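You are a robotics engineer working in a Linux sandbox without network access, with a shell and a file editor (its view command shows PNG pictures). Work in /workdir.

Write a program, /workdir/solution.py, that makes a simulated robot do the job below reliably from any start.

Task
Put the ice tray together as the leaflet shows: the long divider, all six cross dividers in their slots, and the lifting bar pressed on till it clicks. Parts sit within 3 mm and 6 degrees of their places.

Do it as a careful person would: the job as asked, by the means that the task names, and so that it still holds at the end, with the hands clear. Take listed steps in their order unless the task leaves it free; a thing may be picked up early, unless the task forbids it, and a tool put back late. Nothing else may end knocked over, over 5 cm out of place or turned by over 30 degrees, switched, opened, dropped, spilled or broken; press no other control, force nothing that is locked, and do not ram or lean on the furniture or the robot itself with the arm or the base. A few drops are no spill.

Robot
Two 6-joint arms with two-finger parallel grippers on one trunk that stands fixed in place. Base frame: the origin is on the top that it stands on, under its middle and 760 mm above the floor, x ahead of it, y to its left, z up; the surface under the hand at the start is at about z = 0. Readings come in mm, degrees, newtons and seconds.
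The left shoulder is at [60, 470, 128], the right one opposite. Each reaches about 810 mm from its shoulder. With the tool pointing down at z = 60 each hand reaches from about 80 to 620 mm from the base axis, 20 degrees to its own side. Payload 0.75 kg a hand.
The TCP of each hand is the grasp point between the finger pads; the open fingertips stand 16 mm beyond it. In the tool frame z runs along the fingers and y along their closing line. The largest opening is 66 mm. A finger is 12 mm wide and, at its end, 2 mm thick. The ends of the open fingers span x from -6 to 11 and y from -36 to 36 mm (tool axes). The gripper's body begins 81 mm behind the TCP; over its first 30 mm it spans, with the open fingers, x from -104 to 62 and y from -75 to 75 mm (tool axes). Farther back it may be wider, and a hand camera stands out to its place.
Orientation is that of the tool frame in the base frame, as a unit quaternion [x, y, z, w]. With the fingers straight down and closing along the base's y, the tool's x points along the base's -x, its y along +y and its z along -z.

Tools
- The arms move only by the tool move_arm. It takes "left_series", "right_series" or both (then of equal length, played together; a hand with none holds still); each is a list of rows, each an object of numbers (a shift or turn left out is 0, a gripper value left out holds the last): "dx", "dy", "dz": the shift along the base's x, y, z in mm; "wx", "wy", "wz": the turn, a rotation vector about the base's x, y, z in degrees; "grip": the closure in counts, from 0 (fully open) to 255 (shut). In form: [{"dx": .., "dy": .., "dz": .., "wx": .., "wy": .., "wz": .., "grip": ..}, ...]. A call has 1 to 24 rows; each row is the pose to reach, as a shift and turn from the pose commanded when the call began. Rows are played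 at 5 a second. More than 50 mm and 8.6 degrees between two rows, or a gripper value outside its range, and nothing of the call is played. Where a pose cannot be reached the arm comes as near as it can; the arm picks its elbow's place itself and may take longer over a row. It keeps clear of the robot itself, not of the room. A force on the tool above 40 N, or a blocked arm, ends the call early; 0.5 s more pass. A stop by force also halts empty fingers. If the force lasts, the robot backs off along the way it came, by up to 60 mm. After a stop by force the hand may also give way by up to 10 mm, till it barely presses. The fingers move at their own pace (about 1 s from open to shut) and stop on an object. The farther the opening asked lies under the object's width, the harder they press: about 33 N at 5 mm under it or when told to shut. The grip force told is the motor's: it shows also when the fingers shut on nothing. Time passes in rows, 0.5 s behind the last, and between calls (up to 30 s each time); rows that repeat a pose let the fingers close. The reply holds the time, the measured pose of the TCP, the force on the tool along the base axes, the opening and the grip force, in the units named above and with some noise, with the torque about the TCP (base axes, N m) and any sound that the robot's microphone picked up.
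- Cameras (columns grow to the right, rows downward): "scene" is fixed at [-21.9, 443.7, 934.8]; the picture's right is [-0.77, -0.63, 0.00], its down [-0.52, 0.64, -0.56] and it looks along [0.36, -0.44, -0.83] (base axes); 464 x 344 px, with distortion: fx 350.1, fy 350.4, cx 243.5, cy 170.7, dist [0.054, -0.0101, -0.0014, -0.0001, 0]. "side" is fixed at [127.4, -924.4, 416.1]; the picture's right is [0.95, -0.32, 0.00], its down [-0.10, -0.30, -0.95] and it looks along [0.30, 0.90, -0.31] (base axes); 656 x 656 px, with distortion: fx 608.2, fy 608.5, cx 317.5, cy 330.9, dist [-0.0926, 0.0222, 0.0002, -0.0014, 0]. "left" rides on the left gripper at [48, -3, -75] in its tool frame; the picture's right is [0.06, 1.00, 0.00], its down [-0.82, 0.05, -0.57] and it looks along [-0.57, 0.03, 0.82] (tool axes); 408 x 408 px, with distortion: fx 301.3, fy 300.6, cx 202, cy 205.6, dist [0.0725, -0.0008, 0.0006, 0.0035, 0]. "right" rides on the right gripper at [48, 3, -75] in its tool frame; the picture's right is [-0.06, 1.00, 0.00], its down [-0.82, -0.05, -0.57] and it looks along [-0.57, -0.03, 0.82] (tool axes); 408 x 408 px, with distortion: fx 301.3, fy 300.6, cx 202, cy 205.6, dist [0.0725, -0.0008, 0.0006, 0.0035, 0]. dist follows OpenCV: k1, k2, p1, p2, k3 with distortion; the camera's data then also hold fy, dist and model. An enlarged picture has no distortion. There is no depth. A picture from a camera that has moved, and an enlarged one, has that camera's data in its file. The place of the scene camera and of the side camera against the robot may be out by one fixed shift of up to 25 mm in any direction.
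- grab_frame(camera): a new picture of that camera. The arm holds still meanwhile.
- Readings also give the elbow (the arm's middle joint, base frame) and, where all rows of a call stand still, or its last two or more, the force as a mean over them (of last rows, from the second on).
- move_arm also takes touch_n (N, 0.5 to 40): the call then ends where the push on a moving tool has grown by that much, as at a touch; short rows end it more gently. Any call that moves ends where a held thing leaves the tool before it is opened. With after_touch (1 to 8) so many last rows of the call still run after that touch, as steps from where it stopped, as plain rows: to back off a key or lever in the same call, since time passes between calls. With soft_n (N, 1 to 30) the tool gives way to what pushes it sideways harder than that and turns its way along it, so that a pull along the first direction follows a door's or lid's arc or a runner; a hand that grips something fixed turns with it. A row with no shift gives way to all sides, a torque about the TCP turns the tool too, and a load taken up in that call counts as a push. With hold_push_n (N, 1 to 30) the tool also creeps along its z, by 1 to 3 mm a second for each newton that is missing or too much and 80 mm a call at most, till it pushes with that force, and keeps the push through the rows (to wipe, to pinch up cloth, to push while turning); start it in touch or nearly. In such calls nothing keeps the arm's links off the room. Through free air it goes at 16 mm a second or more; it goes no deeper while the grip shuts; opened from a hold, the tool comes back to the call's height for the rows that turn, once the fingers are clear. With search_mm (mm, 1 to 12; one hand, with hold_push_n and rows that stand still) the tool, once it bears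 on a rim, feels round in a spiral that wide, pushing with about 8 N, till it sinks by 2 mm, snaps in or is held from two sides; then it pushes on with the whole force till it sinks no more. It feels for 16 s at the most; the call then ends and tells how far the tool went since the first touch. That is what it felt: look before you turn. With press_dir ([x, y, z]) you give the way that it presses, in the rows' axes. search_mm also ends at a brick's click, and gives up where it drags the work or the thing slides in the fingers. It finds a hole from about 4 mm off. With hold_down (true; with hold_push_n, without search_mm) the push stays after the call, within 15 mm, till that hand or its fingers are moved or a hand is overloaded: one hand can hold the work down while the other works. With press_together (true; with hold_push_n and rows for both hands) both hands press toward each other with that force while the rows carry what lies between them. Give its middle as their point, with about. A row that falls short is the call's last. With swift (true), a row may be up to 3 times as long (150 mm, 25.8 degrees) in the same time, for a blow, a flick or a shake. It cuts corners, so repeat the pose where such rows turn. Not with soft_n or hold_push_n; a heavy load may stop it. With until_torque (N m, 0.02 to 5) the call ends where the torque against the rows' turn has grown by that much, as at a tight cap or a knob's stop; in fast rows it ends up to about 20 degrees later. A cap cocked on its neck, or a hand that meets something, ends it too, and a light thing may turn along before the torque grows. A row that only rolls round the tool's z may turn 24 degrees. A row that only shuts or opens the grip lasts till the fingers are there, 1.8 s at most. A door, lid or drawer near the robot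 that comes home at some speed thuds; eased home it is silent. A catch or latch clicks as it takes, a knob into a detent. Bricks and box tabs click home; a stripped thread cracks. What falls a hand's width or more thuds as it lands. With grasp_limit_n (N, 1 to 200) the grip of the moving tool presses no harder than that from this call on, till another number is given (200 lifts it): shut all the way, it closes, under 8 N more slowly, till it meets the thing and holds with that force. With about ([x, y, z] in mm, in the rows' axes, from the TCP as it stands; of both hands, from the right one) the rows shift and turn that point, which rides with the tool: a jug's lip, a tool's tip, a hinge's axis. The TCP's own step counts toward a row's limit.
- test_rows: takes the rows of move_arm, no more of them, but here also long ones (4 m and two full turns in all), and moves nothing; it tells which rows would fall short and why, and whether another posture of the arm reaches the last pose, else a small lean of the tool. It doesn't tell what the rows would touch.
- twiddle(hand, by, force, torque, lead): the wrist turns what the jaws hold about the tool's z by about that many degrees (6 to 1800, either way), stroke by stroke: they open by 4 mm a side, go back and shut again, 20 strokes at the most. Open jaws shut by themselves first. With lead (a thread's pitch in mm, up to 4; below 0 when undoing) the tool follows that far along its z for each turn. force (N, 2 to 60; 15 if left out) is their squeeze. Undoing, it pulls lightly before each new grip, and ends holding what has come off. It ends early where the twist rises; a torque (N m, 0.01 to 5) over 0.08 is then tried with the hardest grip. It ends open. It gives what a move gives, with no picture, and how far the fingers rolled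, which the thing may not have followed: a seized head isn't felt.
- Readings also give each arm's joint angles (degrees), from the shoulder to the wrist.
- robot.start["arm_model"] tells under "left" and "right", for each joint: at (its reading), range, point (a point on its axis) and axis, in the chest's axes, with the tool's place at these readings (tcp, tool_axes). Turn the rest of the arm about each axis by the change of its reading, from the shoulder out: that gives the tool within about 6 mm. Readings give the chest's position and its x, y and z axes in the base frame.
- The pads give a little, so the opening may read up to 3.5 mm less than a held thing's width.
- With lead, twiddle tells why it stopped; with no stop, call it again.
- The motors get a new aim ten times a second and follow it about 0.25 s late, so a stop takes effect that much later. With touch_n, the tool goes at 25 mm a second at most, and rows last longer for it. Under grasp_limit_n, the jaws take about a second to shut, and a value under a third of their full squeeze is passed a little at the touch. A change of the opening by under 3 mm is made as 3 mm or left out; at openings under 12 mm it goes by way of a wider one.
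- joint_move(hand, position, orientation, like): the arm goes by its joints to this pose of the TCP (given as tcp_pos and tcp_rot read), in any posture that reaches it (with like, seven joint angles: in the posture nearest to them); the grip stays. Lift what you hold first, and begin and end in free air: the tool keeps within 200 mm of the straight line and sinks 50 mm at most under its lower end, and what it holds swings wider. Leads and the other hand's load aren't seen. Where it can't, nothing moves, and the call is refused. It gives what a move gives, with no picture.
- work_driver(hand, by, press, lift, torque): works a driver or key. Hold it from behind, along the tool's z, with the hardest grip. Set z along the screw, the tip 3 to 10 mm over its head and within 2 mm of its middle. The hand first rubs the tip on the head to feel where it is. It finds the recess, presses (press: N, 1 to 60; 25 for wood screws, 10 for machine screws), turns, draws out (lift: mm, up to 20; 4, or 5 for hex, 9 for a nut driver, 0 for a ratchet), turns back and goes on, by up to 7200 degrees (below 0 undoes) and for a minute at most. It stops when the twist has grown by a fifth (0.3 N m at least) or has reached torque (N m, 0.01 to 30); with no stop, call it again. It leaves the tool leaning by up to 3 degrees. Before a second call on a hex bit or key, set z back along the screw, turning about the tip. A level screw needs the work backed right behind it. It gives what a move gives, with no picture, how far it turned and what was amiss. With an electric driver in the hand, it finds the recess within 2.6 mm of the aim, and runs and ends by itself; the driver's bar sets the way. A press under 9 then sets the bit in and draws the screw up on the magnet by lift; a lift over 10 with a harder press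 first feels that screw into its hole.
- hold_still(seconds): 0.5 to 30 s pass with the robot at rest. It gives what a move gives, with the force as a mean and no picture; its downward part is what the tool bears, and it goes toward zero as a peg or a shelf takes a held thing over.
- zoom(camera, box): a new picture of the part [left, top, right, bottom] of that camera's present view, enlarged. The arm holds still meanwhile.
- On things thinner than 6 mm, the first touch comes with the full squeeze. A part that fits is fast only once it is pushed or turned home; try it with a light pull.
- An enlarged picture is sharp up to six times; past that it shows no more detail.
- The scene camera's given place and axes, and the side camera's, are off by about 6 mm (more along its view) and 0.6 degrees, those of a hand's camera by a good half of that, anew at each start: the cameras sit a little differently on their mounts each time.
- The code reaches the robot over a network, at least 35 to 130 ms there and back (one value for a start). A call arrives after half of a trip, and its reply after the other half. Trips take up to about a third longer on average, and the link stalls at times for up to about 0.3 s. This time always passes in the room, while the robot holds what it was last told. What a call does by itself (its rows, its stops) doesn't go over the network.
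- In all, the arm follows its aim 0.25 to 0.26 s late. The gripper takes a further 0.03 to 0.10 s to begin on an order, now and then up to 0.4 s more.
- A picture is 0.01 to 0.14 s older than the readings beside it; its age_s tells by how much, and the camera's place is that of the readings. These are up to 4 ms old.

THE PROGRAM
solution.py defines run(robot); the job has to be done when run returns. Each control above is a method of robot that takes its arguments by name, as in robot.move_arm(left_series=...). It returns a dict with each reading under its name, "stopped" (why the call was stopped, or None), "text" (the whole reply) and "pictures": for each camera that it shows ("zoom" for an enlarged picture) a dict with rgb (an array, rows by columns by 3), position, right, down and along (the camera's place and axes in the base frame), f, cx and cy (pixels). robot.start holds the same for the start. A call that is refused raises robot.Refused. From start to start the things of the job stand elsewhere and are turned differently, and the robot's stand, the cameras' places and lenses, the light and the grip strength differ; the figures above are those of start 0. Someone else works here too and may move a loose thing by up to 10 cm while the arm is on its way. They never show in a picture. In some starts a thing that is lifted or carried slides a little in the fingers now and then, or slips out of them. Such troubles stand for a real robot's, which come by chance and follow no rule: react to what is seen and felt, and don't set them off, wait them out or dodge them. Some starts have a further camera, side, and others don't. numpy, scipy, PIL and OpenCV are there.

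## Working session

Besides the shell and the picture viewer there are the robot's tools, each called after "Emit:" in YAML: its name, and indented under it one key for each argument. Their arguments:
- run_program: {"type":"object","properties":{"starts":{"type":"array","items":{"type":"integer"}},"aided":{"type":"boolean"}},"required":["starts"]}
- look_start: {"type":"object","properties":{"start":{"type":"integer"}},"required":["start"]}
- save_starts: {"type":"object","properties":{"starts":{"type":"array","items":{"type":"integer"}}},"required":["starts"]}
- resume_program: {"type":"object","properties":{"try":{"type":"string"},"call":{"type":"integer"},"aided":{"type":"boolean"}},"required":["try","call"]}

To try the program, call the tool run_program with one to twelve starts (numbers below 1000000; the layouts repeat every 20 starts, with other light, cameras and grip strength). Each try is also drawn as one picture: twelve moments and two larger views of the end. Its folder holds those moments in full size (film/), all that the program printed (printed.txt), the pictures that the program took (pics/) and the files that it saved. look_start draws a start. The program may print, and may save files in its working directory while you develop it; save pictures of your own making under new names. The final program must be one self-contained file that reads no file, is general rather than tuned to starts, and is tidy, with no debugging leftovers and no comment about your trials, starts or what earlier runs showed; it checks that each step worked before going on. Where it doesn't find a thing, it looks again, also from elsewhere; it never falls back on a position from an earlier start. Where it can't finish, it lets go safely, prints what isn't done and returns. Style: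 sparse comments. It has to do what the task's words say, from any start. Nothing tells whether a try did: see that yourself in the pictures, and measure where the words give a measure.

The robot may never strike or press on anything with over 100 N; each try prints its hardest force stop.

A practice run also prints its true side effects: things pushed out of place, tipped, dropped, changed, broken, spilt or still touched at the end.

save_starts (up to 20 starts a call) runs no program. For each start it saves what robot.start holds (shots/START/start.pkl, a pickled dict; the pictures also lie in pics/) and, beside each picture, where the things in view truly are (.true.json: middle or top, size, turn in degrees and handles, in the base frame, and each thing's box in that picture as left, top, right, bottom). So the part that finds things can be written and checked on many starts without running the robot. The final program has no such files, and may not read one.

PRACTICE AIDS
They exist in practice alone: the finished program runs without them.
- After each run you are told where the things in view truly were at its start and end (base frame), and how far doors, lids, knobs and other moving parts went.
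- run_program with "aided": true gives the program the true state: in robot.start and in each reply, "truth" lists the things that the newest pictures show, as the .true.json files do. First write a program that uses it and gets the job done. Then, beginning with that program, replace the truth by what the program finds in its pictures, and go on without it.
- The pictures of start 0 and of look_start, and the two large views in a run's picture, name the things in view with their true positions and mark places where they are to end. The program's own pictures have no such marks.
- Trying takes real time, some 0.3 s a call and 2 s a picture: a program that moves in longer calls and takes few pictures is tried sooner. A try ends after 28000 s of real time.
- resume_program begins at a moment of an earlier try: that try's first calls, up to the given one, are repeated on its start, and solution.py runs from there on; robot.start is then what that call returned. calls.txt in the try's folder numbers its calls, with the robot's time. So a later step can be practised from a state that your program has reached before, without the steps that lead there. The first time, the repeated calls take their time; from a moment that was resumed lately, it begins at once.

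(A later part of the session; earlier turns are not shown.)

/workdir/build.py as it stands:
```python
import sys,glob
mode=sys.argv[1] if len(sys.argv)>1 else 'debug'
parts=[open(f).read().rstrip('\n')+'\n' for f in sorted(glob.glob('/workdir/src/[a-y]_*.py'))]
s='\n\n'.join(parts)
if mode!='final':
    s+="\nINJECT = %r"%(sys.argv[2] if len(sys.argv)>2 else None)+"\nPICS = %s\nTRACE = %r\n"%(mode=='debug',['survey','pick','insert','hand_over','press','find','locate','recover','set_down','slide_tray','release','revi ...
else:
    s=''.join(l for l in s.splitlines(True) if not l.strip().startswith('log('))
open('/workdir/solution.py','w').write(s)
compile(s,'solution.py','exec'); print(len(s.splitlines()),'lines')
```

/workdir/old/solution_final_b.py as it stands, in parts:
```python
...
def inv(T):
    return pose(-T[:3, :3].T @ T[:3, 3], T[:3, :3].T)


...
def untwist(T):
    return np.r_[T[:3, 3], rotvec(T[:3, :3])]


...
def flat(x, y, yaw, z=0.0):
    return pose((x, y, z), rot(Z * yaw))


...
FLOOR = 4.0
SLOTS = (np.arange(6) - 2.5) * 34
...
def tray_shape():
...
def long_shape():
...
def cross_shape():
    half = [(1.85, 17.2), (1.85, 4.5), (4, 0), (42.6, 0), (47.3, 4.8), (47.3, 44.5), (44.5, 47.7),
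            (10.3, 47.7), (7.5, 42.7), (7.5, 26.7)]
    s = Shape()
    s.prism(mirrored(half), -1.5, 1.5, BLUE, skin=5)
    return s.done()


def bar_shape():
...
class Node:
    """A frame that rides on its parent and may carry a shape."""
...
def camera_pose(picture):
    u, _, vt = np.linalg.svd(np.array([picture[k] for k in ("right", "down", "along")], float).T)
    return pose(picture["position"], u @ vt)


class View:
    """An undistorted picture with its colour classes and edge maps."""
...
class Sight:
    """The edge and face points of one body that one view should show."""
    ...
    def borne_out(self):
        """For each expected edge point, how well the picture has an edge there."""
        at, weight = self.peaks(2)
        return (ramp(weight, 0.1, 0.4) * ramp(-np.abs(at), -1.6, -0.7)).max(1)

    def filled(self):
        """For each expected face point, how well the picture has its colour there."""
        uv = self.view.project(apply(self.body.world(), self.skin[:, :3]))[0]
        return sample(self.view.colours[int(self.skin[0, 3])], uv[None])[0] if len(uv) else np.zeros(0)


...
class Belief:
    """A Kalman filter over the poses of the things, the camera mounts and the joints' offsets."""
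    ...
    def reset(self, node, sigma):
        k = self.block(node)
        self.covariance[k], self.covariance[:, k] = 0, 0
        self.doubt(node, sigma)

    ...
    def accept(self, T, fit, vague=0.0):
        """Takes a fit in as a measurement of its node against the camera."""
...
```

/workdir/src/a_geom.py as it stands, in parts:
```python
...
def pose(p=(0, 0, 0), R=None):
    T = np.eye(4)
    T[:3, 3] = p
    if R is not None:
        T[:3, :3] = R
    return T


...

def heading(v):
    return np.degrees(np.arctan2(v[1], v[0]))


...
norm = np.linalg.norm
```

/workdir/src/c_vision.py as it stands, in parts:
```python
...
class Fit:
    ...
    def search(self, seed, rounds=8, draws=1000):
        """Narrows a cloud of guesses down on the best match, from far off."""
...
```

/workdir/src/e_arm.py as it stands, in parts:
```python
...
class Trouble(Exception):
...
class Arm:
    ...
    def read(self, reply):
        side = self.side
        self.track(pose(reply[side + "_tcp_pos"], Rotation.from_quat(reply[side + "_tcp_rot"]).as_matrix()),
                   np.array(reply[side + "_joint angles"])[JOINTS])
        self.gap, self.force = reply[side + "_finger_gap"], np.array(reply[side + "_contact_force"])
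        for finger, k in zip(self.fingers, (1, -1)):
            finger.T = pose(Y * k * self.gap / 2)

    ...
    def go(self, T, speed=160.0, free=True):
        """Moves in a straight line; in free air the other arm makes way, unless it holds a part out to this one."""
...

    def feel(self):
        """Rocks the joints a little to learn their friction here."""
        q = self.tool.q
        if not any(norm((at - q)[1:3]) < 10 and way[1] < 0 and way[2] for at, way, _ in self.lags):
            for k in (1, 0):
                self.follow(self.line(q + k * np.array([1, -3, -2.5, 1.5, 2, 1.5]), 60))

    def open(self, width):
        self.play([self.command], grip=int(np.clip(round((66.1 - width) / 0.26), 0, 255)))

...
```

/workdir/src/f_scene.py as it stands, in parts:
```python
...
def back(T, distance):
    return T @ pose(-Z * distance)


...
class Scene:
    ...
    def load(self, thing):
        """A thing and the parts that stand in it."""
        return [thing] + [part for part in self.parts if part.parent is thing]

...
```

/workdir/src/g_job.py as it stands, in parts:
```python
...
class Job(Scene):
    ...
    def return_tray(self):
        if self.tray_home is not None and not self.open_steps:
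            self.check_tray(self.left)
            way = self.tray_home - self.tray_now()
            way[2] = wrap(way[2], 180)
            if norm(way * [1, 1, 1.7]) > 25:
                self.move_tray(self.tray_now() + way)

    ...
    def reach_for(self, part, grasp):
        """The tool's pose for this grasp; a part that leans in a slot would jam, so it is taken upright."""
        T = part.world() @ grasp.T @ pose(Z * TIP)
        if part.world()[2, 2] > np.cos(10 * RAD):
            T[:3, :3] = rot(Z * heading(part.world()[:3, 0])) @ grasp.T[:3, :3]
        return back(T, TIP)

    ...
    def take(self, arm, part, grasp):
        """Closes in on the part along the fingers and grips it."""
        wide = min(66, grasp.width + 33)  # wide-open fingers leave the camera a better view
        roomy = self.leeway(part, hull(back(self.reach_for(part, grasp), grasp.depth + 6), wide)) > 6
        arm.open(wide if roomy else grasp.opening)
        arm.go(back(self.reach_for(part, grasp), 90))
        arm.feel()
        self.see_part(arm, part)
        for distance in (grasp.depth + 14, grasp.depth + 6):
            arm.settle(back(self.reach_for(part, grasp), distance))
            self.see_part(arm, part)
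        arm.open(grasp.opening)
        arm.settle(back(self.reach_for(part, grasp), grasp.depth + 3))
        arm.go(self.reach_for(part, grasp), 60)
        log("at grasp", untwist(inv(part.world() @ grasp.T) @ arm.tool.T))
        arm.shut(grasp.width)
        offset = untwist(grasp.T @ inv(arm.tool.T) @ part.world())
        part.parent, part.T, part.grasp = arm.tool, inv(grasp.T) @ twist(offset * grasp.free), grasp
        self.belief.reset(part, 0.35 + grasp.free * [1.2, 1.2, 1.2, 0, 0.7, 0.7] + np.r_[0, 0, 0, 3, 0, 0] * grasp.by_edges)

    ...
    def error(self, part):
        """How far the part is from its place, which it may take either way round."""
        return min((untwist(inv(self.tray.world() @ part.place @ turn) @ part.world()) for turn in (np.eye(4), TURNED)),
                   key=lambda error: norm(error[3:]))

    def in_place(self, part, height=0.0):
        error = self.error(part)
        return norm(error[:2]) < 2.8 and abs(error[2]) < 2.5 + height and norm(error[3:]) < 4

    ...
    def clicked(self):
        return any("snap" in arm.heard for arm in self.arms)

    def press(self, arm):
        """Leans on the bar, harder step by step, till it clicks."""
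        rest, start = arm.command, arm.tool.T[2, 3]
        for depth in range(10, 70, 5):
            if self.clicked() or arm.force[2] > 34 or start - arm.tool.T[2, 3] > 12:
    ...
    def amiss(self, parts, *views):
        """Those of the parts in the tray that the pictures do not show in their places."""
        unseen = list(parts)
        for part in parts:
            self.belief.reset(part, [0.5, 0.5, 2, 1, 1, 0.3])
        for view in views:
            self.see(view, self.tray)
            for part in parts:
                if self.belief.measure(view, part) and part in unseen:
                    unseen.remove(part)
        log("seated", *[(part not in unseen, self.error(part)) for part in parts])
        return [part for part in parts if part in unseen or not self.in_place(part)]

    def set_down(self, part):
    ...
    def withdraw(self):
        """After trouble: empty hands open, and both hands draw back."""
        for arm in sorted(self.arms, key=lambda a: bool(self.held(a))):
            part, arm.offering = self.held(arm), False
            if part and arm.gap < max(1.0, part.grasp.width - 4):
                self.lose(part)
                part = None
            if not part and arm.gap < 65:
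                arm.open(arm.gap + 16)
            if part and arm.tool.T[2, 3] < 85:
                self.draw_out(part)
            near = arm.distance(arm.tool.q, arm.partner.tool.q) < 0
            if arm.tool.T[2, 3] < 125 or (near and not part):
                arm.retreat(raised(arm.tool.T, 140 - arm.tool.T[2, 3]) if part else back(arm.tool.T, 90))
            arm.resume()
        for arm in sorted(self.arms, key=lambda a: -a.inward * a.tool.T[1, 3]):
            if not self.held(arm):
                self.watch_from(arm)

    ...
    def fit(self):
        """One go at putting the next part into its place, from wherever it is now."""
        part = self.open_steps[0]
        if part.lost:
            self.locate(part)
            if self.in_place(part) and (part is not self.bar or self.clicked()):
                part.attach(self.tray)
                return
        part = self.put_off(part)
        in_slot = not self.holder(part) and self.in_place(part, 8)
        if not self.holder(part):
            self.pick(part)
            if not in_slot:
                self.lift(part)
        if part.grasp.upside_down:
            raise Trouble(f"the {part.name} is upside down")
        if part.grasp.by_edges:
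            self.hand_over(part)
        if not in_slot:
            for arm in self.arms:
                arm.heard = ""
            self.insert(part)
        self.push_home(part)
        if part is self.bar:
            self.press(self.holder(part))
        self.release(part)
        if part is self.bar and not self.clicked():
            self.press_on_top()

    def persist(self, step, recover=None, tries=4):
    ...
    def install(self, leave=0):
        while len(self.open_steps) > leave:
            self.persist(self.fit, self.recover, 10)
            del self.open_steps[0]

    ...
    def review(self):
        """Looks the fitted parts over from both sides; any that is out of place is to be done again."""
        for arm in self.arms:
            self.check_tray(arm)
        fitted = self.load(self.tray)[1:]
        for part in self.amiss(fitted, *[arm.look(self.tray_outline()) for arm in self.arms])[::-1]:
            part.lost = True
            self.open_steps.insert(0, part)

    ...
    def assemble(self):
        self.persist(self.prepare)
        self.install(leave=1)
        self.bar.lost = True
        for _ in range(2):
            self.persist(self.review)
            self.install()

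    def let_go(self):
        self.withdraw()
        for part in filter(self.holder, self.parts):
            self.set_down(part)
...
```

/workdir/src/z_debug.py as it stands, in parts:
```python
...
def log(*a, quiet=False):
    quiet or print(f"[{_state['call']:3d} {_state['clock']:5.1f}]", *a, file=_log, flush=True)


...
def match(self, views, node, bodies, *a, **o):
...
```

```bash
cd /workdir && cat > t25.py <<'E'
import glob,re,sys,numpy as np
rows={0:[],1:[]}
for f in sorted(glob.glob('runs/0[2-9]*_start*/log.txt')):
    L=open(f).read().splitlines()
    k=0
    for i,l in enumerate(L):
        if l.endswith('> review'):
            qs=[]
            for m in L[i+1:]:
                if 'seated' in m or '> ' in m and 'find' not in m: break
                r=re.search(r'm\d+ ([LR]) (\S+ ?\S*) +W?q=(-?[\d.]+)',m)
                if r and not r.group(2).startswith('tray'): qs.append(float(r.group(3)))
            if len(qs) in (14,16):
                n=len(qs)//2; q=np.maximum(qs[:n],qs[n:]); rows[n-7].append((f.split('/')[1],q))
np.set_printoptions(precision=2,suppress=True,linewidth=160)
for k in (0,1):
    Q=np.array([q for _,q in rows[k]]); print('review',k,len(Q))
    for p in (0,3,10,50): print(' pct',p,np.percentile(Q,p,axis=0))
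    print(' worst',[(n,q.min()) for n,q in sorted(rows[k],key=lambda r:r[1].min())[:6]])
E
python3 t25.py
cat > mz.py <<'E'
import cv2,glob,numpy as np,json,os,sys
d='/workdir/runs/'+sys.argv[1]; a,b=int(sys.argv[2]),int(sys.argv[3]); n=int(sys.argv[4]) if len(sys.argv)>4 else 4
L=[l.split() for l in open(d+'/calls.txt')]
zs=[int(l[0]) for l in L if l[3]=='zoom']
fs=sorted(glob.glob(d+'/pics/*_zoom.png'),key=lambda f:int(os.path.basename(f).split('_')[0]))
m=dict(zip(zs,fs)); ims=[]
for c in [c for c in zs if a<=c<=b]:
    f=m[c]; im=cv2.resize(cv2.imread(f),(360,360)); j=json.load(open(f[:-4]+'.json'))
    cv2.putText(im,str(c)+' '+str(np.round(j['position']).astype(int).tolist())+str(np.round(j['along'],2).tolist()),(4,16),0,0.45,(0,255,255),1); ims.append(im)
while len(ims)%n: ims.append(np.zeros_like(ims[0]))
cv2.imwrite('/tmp/m.png',np.vstack([np.hstack(ims[k:k+n]) for k in range(0,len(ims),n)]))
E
python3 mz.py 048_start183 340 392 4; sed -n 348,364p runs/048_start183/calls.txt | tr '\n' ';'
```

```text
review 0 104
 pct 0 [0.78 0.87 0.86 0.77 0.73 0.8  0.82]
 pct 3 [0.79 0.89 0.89 0.88 0.87 0.87 0.85]
 pct 10 [0.83 0.91 0.91 0.91 0.91 0.91 0.89]
 pct 50 [0.9  0.94 0.95 0.95 0.94 0.95 0.93]
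 worst [('024_start57', np.float64(0.73)), ('021_start56', np.float64(0.78)), ('039_start116', np.float64(0.78)), ('044_start137', np.float64(0.78)), ('036_start95', np.float64(0.79)), ('042_start137', np.float64(0.79))]
review 1 101
 pct 0 [0.42 0.86 0.78 0.76 0.11 0.81 0.84 0.72]
 pct 3 [0.67 0.87 0.84 0.82 0.85 0.85 0.85 0.75]
 pct 10 [0.73 0.9  0.89 0.89 0.89 0.88 0.89 0.82]
 pct 50 [0.85 0.94 0.94 0.94 0.93 0.94 0.93 0.89]
 worst [('024_start54', np.float64(0.11)), ('044_start158', np.float64(0.42)), ('020_start41', np.float64(0.65)), ('033_start81', np.float64(0.65)), ('022_start43', np.float64(0.67)), ('022_start58', np.float64(0.68))]
348 489.1 s move_arm;349 490.1 s move_arm;350 491.1 s move_arm;351 491.2 s zoom;352 492.7 s move_arm;353 492.8 s zoom;354 494.3 s move_arm;355 495.3 s move_arm;356 496.3 s move_arm;357 497.2 s move_arm;358 498.2 s move_arm;359 501.1 s move_arm;360 501.9 s joint_move;361 504.3 s move_arm;362 504.4 s zoom;363 508.6 s move_arm;364 509.6 s move_arm;
```

View /tmp/m.png

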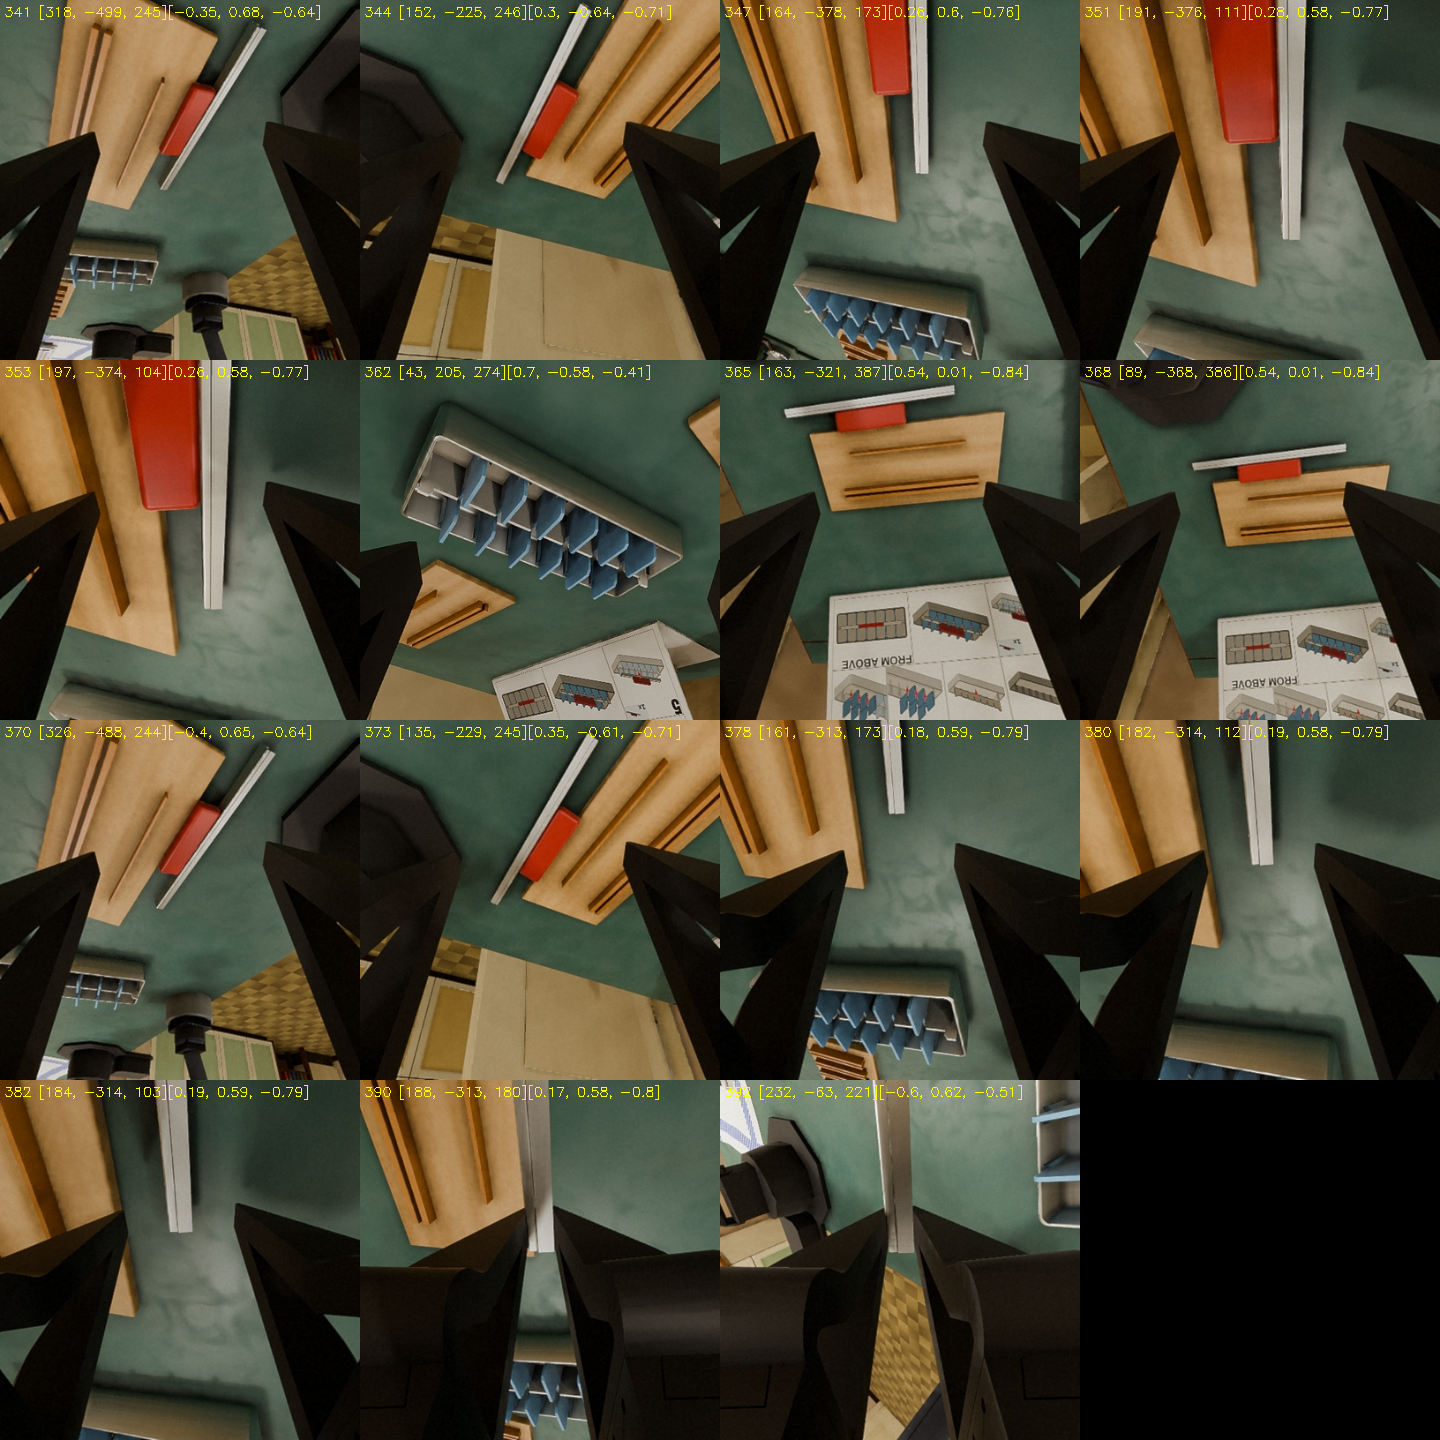

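```bash
cd /workdir && cat > t26.py <<'E'
import glob,re
n=0
for f in sorted(glob.glob('runs/0[2-9]*_start*/log.txt')):
    L=[l for l in open(f).read().splitlines() if not re.match(r'^\[.*\] m\d',l)]
    stage=''
    for i,l in enumerate(L):
        if '] > ' in l: stage=l.split('> ')[1]
        if stage.startswith('pick lifting') and '] > ' in l: n+=1
        if ('FORCE' in l or 'STOPPED' in l) and not stage.startswith('press'):
            print(f.split('/')[1],stage[:22].ljust(22),l[:100])
print(n)
E
python3 t26.py | awk '{k=$1 $2 $3; if (k!=p) print; p=k}' | tail -60; grep -v '^\[.*\] m[0-9]' runs/044_start158/log.txt | grep -A14 "> review" | cut -c1-330 | tail -16
```

```text
033_start79 withdraw               [823 1534.1] FORCE left [-6.4  5.9 27.7] [310.4  85.   54.2]
033_start79 pick cross divider 2   [843 1580.8] FORCE left [-1.1  2.4 18.7] [315.6  89.7  41.8]
033_start79 withdraw               [856 1593.5] FORCE left [-1.6  5.2 29.5] [316.3  89.5  39.8]
033_start80 pick long divider      [ 69 120.7] STOPPED move_arm stopped in row 4 (right hand): the held thing left the tool; the comman
033_start80 insert long divider    [102 181.9] STOPPED move_arm injected drop
033_start80 insert cross divider 1 [177 307.1] STOPPED move_arm injected drop
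033_start80 pick cross divider 1   [214 378.6] STOPPED move_arm stopped in row 4 (left hand): the held thing left the tool; the command
033_start80 hand_over cross divide [260 453.9] STOPPED move_arm stopped in row 1 (left hand): the held thing left the tool; the command
033_start80 set_down cross divider [268 472.4] FORCE left [-2.3 10.9 25.1] [210.5 -82.1  14.6]
033_start80 insert cross divider 3 [461 760.5] FORCE left [ 0.   1.8 17.4] [278.9  30.3  44.1]
033_start80 insert lifting bar     [708 1126.9] STOPPED move_arm injected drop
033_start80 pick lifting bar       [737 1176.9] FORCE right [-6.7 -3.7 16.5] [ 233.6 -182.7   23.3]
033_start81 insert long divider    [104 175.9] STOPPED move_arm injected drop
033_start81 pick long divider      [136 240.5] STOPPED move_arm stopped in row 4 (right hand): the held thing left the tool; the comman
033_start81 insert cross divider 5 [283 461.9] STOPPED move_arm injected drop
033_start81 insert lifting bar     [624 1049.3] STOPPED move_arm injected drop
034_start82 pick cross divider 3   [206 285.8] STOPPED move_arm stopped in row 4 (left hand): the held thing left the tool; the command
034_start85 pick lifting bar       [344 488.4] STOPPED move_arm stopped in row 4 (right hand): the held thing left the tool; the comman
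035_start92 pick long divider      [ 60  98.0] STOPPED move_arm injected drop
035_start92 pick cross divider 1   [133 222.8] STOPPED move_arm injected drop
035_start93 pick long divider      [ 61  98.6] STOPPED move_arm injected drop
035_start93 pick cross divider 2   [196 304.0] STOPPED move_arm injected drop
035_start94 pick cross divider 6   [112 173.0] STOPPED move_arm injected drop
035_start94 withdraw               [147 255.6] FORCE left [-3.2 -2.5 36. ] [264.2 158.4  73.8]
035_start94 set_down cross divider [199 377.5] FORCE left [-1.9  2.2 20. ] [250.9 -67.1  27.9]
035_start94 pick cross divider 3   [555 1087.9] STOPPED move_arm injected drop
035_start94 pick lifting bar       [807 1481.0] STOPPED move_arm injected drop
035_start95 pick long divider      [ 69 129.4] STOPPED move_arm injected drop
035_start95 withdraw               [120 270.4] FORCE right [ 5.5 -0.2 22.3] [ 393.7 -346.3   26.6]
035_start95 pick long divider      [159 377.9] FORCE right [-4.5 -1.8 28.6] [ 387.9 -352.    24.7]
035_start95 withdraw               [160 379.0] FORCE right [ 4.  -1.6 21.4] [ 393.4 -351.6   25.7]
035_start95 pick cross divider 3   [410 914.6] STOPPED move_arm injected drop
035_start96 pick cross divider 5   [146 217.9] STOPPED move_arm injected drop
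035_start96 pick lifting bar       [551 909.0] STOPPED move_arm injected drop
035_start97 pick long divider      [ 58  98.1] STOPPED move_arm injected drop
035_start97 pick cross divider 1   [165 274.5] STOPPED move_arm injected drop
035_start97 withdraw               [376 651.6] FORCE left [-10.2   3.8  29.5] [333.1 264.6  63.9]
035_start97 pick cross divider 3   [399 714.9] FORCE left [-0.3 -3.3 23.2] [332.7 266.   61.2]
035_start97 withdraw               [403 719.0] FORCE left [ 0.5 -3.1 30.1] [332.8 265.9  62.4]
035_start97 pick cross divider 3   [425 780.7] FORCE left [-7.2 -0.7 18. ] [332.7 266.4  62. ]
035_start97 withdraw               [427 782.8] FORCE left [-2.4 -4.8 31. ] [333.6 265.8  62.5]
035_start97 pick cross divider 3   [450 844.7] FORCE left [-1.  -3.  20.5] [333.1 266.8  61.2]
035_start97 withdraw               [516 987.2] STOPPED move_arm stopped in row 1 (left hand): the force on the tool passed its limit at
035_start97 pick cross divider 3   [539 1047.5] FORCE left [-3.6 -0.1 21.9] [333.5 266.1  62.7]
035_start97 withdraw               [546 1055.1] STOPPED move_arm stopped in row 1 (left hand): the force on the tool passed its limit a
036_start94 pick cross divider 6   [120 180.9] STOPPED move_arm injected drop
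036_start94 pick lifting bar       [566 886.0] STOPPED move_arm injected drop
036_start95 pick cross divider 4   [227 345.5] STOPPED move_arm injected drop
036_start95 pick lifting bar       [497 827.0] STOPPED move_arm injected drop
036_start97 pick cross divider 1   [104 160.0] STOPPED move_arm injected drop
036_start97 hand_over cross divide [364 570.8] STOPPED move_arm stopped in row 8 (left hand): the held thing left the tool; the command
036_start97 pick cross divider 6   [464 756.0] STOPPED move_arm stopped in row 6 (left hand): the force on the tool passed its limit at
036_start98 pick cross divider 1   [114 164.3] STOPPED move_arm injected drop
036_start98 pick lifting bar       [441 643.1] STOPPED move_arm injected drop
036_start99 pick cross divider 6   [102 158.2] STOPPED move_arm injected drop
036_start99 pick lifting bar       [481 790.9] STOPPED move_arm injected drop
039_start116 set_down lifting bar   [398 613.7] FORCE left [-2.3  3.8 16.8] [178.2 211.7  31.3]
039_start119 pick cross divider 2   [289 387.9] STOPPED move_arm stopped in row 4 (left hand): the held thing left the tool; the command
044_start143 pick lifting bar       [343 494.0] STOPPED move_arm stopped in row 4 (right hand): the held thing left the tool; the comman
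158
[402 574.6] > insert lifting bar
--
[434 630.4] > review
[440 640.2] seated (False, array([ 0.1,  0.3, -0. ,  0. ,  0.1,  0. ])) (True, array([ 0. ,  0.2, -0.1,  0.3, -0.1,  0.2])) (True, array([ 0. ,  0.1,  0. , -0. , -0.3,  0.1])) (True, array([-0.2,  0.1,  0.3, -0.2, -0.1,  0.2])) (True, array([-0.2,  0.2,  0.1, -0.3, -0.2,  0.1])) (True, array([ 0.6, -0.4, -0.1,  0.1,  0.2,  0.2])
[440 640.2] > locate long divider
[448 670.5] inspect [0.69, 0.05, -0.0, 0.23, 0.25, 0.27, 0.23] (array([254.9, -31.4,   4.4]), array([ 0.1, -0.1, 10. ]))
[449 670.5] > slide_tray 
[465 712.7] gap 2.4 3
[466 715.7] behind [-0.2 -0.4  0. ] [-3.3  5.4 -1.8]
[472 725.2] > withdraw
[475 733.1] tray [304.7  -3.   -0. ] -90.0
[475 733.1] rack [315.3 256.1   0.2] 89.8
[475 733.1] board [ 297.7 -295.4   -0.2] -90.4
[475 733.1] left offsets [ 0.6  0.1 -0.1  1.7 -2.3  2.4]
[475 733.1] right offsets [ 1.   1.1 -0.2 -4.7  0.3 -1. ]
[475 733.1] cpu 217.082054057
```

```bash
cd /workdir && cat > t27.py <<'E'
import json,cv2,numpy as np,sys,importlib.util
spec=importlib.util.spec_from_file_location('s','/workdir/old/solution_final_b.py'); s=importlib.util.module_from_spec(spec); spec.loader.exec_module(s)
globals().update({k:v for k,v in vars(s).items() if not k.startswith('__')})
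np.set_printoptions(precision=2,suppress=True,linewidth=160)
ims=[]
for n in (452,453):
    f=f'/workdir/runs/048_start187/pics/{n}_zoom'
    pic=json.load(open(f+'.json')); pic['rgb']=cv2.imread(f+'.png')[...,::-1].copy()
    b=Belief(); cam=Node(camera_pose(pic)); view=View(pic,cam)
    tray=Node(flat(247,-21,12),shape=tray_shape())
    parts=[Node(flat(0,0,0,FLOOR),tray,long_shape(),'long')]+[Node(flat(x,0,90,FLOOR),tray,cross_shape(),'cross%d'%x) for x in SLOTS]+[Node(flat(0,0,0,32),tray,bar_shape(),'bar')]
    b.scene=[tray]+parts; b.reset(cam,[8,8,8,2,2,2]); b.reset(tray,[.1]*6)
    for _ in range(3): q=b.match([view],tray,b.scene,tries=5); b.accept(*q[1:])
    print(n,'tray',round(q[0],2))
    for p in parts:
        b.reset(p,[0.5,0.5,2,1,1,0.3]); q,T,fit=b.match([view],p,[p],0.87)
        sg=Sight(view,p,b.scene)
        print('  ',p.name,round(q,2),untwist(inv(p.T)@T),'extent',round(sg.extent),'skin',len(sg.skin),'edges',sg.borne_out().mean().round(2),'fill',sg.filled().mean().round(2) if len(sg.skin) else None)
E
python3 t27.py; grep -v '^\[.*\] m0 ' runs/024_start54/log.txt | grep -A32 "> review" | tail -26 | cut -c1-150
```

```text
452 tray 0.83
   long 0.6 [-0.22 -0.61  0.63 -1.31  0.13  0.06] extent 230 skin 52 edges 0.66 fill 0.61
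   cross-85 0.94 [ 0.96 -0.33  0.74  0.14 -0.02  0.09] extent 302 skin 0 edges 0.64 fill None
   cross-51 0.94 [ 0.81 -0.44  0.7  -0.48 -0.    0.14] extent 302 skin 97 edges 0.8 fill 0.96
   cross-17 0.88 [ 1.89  0.3   1.73 -0.66 -0.22 -0.02] extent 239 skin 67 edges 0.8 fill 0.95
   cross17 0.82 [ 2.41  0.81  1.91 -0.91 -0.15  0.16] extent 237 skin 68 edges 0.81 fill 0.96
   cross51 0.79 [ 1.13 -1.23  0.38 -1.87  0.06  0.21] extent 220 skin 64 edges 0.72 fill 0.95
   cross85 0.89 [ 1.39 -1.2   0.3  -2.17 -0.19  0.44] extent 275 skin 89 edges 0.79 fill 0.97
   bar 0.79 [-0.48  1.23  1.29 -2.36  0.4  -0.33] extent 360 skin 78 edges 0.71 fill 1.0
453 tray 0.72
   long 0.52 [-0.88 -0.09  0.93  2.92  0.34  0.09] extent 182 skin 37 edges 0.51 fill 0.42
   cross-85 0.89 [-0.42  0.22  0.34  0.16  0.29 -0.08] extent 313 skin 104 edges 0.86 fill 0.99
   cross-51 0.8 [-1.35  0.43  1.06 -0.55  0.42 -0.14] extent 310 skin 104 edges 0.77 fill 0.97
   cross-17 0.78 [-2.96  1.61  2.92 -1.26  0.33 -0.23] extent 242 skin 78 edges 0.76 fill 0.91
   cross17 0.77 [-2.5   0.9   2.75 -2.53  0.49 -0.23] extent 226 skin 61 edges 0.72 fill 0.97
   cross51 0.73 [-2.16 -1.    2.69 -4.97 -0.48  0.6 ] extent 214 skin 54 edges 0.71 fill 0.97
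   cross85 0.82 [-1.89 -0.66  1.78 -3.9  -0.18  0.51] extent 269 skin 74 edges 0.77 fill 0.91
   bar 0.88 [-0.63 -0.63 -0.27 -0.14  0.06 -0.05] extent 345 skin 78 edges 0.75 fill 0.99
[732 1289.8] m537 L cross di q=0.87 d=[-0.9 -0.1  0.5  0.2  0.7  0.6] s=[0.6 0.6 2.  1.  1.  0.3] t=0.1
[732 1289.8] m538 L cross di q=0.93 d=[-0.7 -0.4  0.5 -0.2  0.5  0.3] s=[0.6 0.6 2.  1.  1.  0.3] t=0.1
[732 1289.8] m539 L lifting  q=0.53 d=[ 1.1 -0.5  1.3  0.  -0.4 -0.3] s=[0.6 0.6 2.  1.  1.  0.3] t=0.2
[732 1289.8] m540 R tray     q=0.64 d=[-0.9  1.7  0.9  0.1 -0.3  0.1] s=[0.8 0.9 0.2 0.1 0.  0.3] t=1.5
[732 1289.8] m541 R long div q=0.59 d=[-0.4  1.3  0.1  0.6 -0.7  0.1] s=[0.4 0.5 0.5 0.3 0.2 0.2] t=0.3
[732 1289.8] m542 R cross di q=0.87 d=[-0.2  0.8 -0.4  2.1  0.2 -0. ] s=[0.5 0.5 0.6 0.6 0.3 0.2] t=0.2
[732 1289.8] m543 R cross di q=0.72 d=[-0.1  0.9 -0.3  1.3  0.1 -0.2] s=[0.5 0.4 0.5 0.4 0.2 0.2] t=0.2
[732 1289.8] m544 R cross di q=0.66 d=[ 0.4 -0.6 -0.7 -0.8 -0.4  0.2] s=[0.5 0.4 0.5 0.3 0.2 0.2] t=0.2
[732 1289.8] m545 R cross di q=0.09 d=[ 0.  -0.5 -0.9 -2.8  1.4 -0.6] s=[0.6 0.5 2.  1.  1.  0.3] t=0.2
[732 1289.8] m546 R cross di q=0.88 d=[ 0.2 -0.8 -0.1 -0.3 -0.6 -0.1] s=[0.5 0.3 0.5 0.2 0.2 0.2] t=0.1
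[732 1289.8] m547 R cross di q=0.91 d=[-0.5 -0.4 -0.2 -0.2 -0.1  0.2] s=[0.5 0.3 0.5 0.2 0.2 0.2] t=0.1
[732 1289.8] m548 R lifting  q=0.78 d=[ 0.   0.6  1.2 -0.8  1.  -0.2] s=[0.4 0.5 0.5 0.5 0.2 0.2] t=0.2
[732 1289.8] seated (True, array([-0.4,  0.1,  0.7, -0.7,  0.2,  0.1])) (True, array([ 0. , -0.1,  0.3, -1.5,  1.2, -0.4])) (True, array([-0. , -0.3, 
[732 1289.8] > locate cross divider 4
[735 1300.9] m549 L tray     q=0.72 d=[ 4.9 -0.4 -2.5 -0.1 -0.2 -0.7] s=[2.7 3.5 2.7 0.4 0.3 0.4] t=1.4
[737 1308.2] m550 L tray     q=0.67 d=[-5.7 -1.1  2.1  0.2 -0.   0.3] s=[3.1 2.7 2.9 0.4 0.4 0.4] t=1.2
[740 1316.2] m551 L tray     q=0.76 d=[ 1.3 -0.6 -1.7  0.1  0.2 -0.3] s=[2.8 3.1 2.8 0.5 0.4 0.5] t=1.3
[740 1316.2] m552 F cross di q=0.15 d=[-4.2 -1.9 22.  18.7  0.6 -0.2] s=[4.  0.7 4.  3.  5.  1. ] t=0.7
[740 1316.2] m553 F cross di q=0.17 d=[ 0.9  2.7 -0.4  3.6 -2.2  0.8] s=[4.  0.7 4.  3.  5.  1. ] t=0.6
[740 1316.2] m554 F cross di q=0.17 d=[-6.6 -2.7 11.2  4.6  0.8  0.3] s=[4.  0.7 4.  3.  5.  1. ] t=0.5
[740 1316.2] inspect [np.float64(0.15), np.float64(0.17), np.float64(0.17)] (array([230. ,  14.4,  40.7]), array([ 0.8, -0.2, 10. ]))
[743 1326.8] m555 L tray     q=0.66 d=[-1.2 -0.2  2.3  0.2 -0.3  0.1] s=[3.7 3.4 3.5 0.5 0.5 0.5] t=1.2
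[745 1333.0] m556 L tray     q=0.75 d=[ 1.9  0.4 -0.7 -0.1  0.1 -0.5] s=[2.5 3.2 3.  0.4 0.3 0.4] t=1.3
[745 1333.0] m557 F cross di q=0.40 d=[ -8.3  12.9  -8.4 -12.6 -17.9  -2.7] s=[ 6.  7.  7. 10.  8.  3.] t=0.5
[745 1333.0] m558 F cross di q=0.47 d=[-13.   -0.7   0.6 -16.2 -10.5   2.5] s=[ 6.  7.  7. 10.  8.  3.] t=0.6
[745 1333.0] m559 F cross di q=0.54 d=[-19.6   3.   11.5  15.4   4.5  -0.8] s=[ 6.  7.  7. 10.  8.  3.] t=0.5
```

```bash
cd /workdir && grep -h SOUND runs/0[3-4]*_start*/log.txt | sed 's/^\[[^]]*\] //' | sort | uniq -c | sort -rn | head; python3 - <<'E'
def sub(f,a,b):
    s=open(f).read(); assert s.count(a)==1,(f,a,s.count(a)); open(f,'w').write(s.replace(a,b))
g='src/g_job.py'; e='src/e_arm.py'
sub(e,'''    def feel(self):
''','''    def sink(self, T):
        """Goes the last of the way to T in short steps, and eases off once the fingertips bear on something."""
        for distance in (6, 4, 2, 0):
            self.go(back(T, distance), 60, free=False)
            log("sink", distance, untwist(inv(T) @ self.tool.T)[:3], self.force)
            if norm(self.force) > 17:
                self.go(back(self.tool.T, 0.5), 60, free=False)
                break
        if norm(self.tool.T[:3, 3] - T[:3, 3]) > 6:
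            raise Trouble(f"the {self.side} hand met something")

    def feel(self):
''')
sub(g,'''        arm.go(self.reach_for(part, grasp), 60)
        log("at grasp"''','''        if grasp.by_edges:
            arm.sink(self.reach_for(part, grasp))
        else:
            arm.go(self.reach_for(part, grasp), 60)
        log("at grasp"''')
sub(g,'''        return any("snap" in arm.heard for arm in self.arms)
''','''        return any("snap" in arm.heard for arm in self.arms)

    def locked(self):
        """Whether the bar is on for good; its click tells that better than a picture does."""
        return self.clicked() and norm(self.error(self.bar)[:3]) < 8
''')
sub(g,'''        return [part for part in parts if part in unseen or not self.in_place(part)]
''','''        # the bar clicks only on dividers that are down
        return [part for part in parts if part in unseen or not (self.in_place(part) or self.locked())]
''')
sub(g,'''            if part and arm.gap < max(1.0, part.grasp.width - 4):
''','''            if part and (arm.gap < max(1.0, part.grasp.width - 4) or self.locked()):
''')
sub(g,'''            if self.in_place(part) and (part is not self.bar or self.clicked()):
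''','''            if self.locked() if part is self.bar else self.in_place(part):
''')
sub(g,'''        fitted = self.load(self.tray)[1:]
''','''        fitted = self.load(self.tray)[1:]
        if self.bar in fitted:
            fitted.remove(self.long)  # the bar sits on it and hides it
''')
sub(g,'''        for _ in range(2):
            self.persist(self.review)
            self.install()
''','''        self.persist(self.review)
        self.install()
        self.persist(self.review)
        if self.open_steps == [self.bar]:  # no divider goes in past the bar
            self.install()
''')
sub(g,'''        if self.tray_home is not None and not self.open_steps:
''','''        if self.tray_home is not None and self.locked():
''')
E
python3 build.py nopics; grep -n "def back" -A2 src/f_scene.py
```

```text
     62 SOUND heard: snap
      2 SOUND heard: thud
2082 lines
13:def back(T, distance):
14-    return T @ pose(-Z * distance)
15-
```

```bash
cd /workdir && python3 - <<'E'
def sub(f,a,b):
    s=open(f).read(); assert s.count(a)==1,(f,a,s.count(a)); open(f,'w').write(s.replace(a,b))
B='''def back(T, distance):
    return T @ pose(-Z * distance)


'''
sub('src/f_scene.py',B,'')
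sub('src/a_geom.py','def heading(v):',B+'def heading(v):')
E
python3 build.py nopics
```

```text
2082 lines
```

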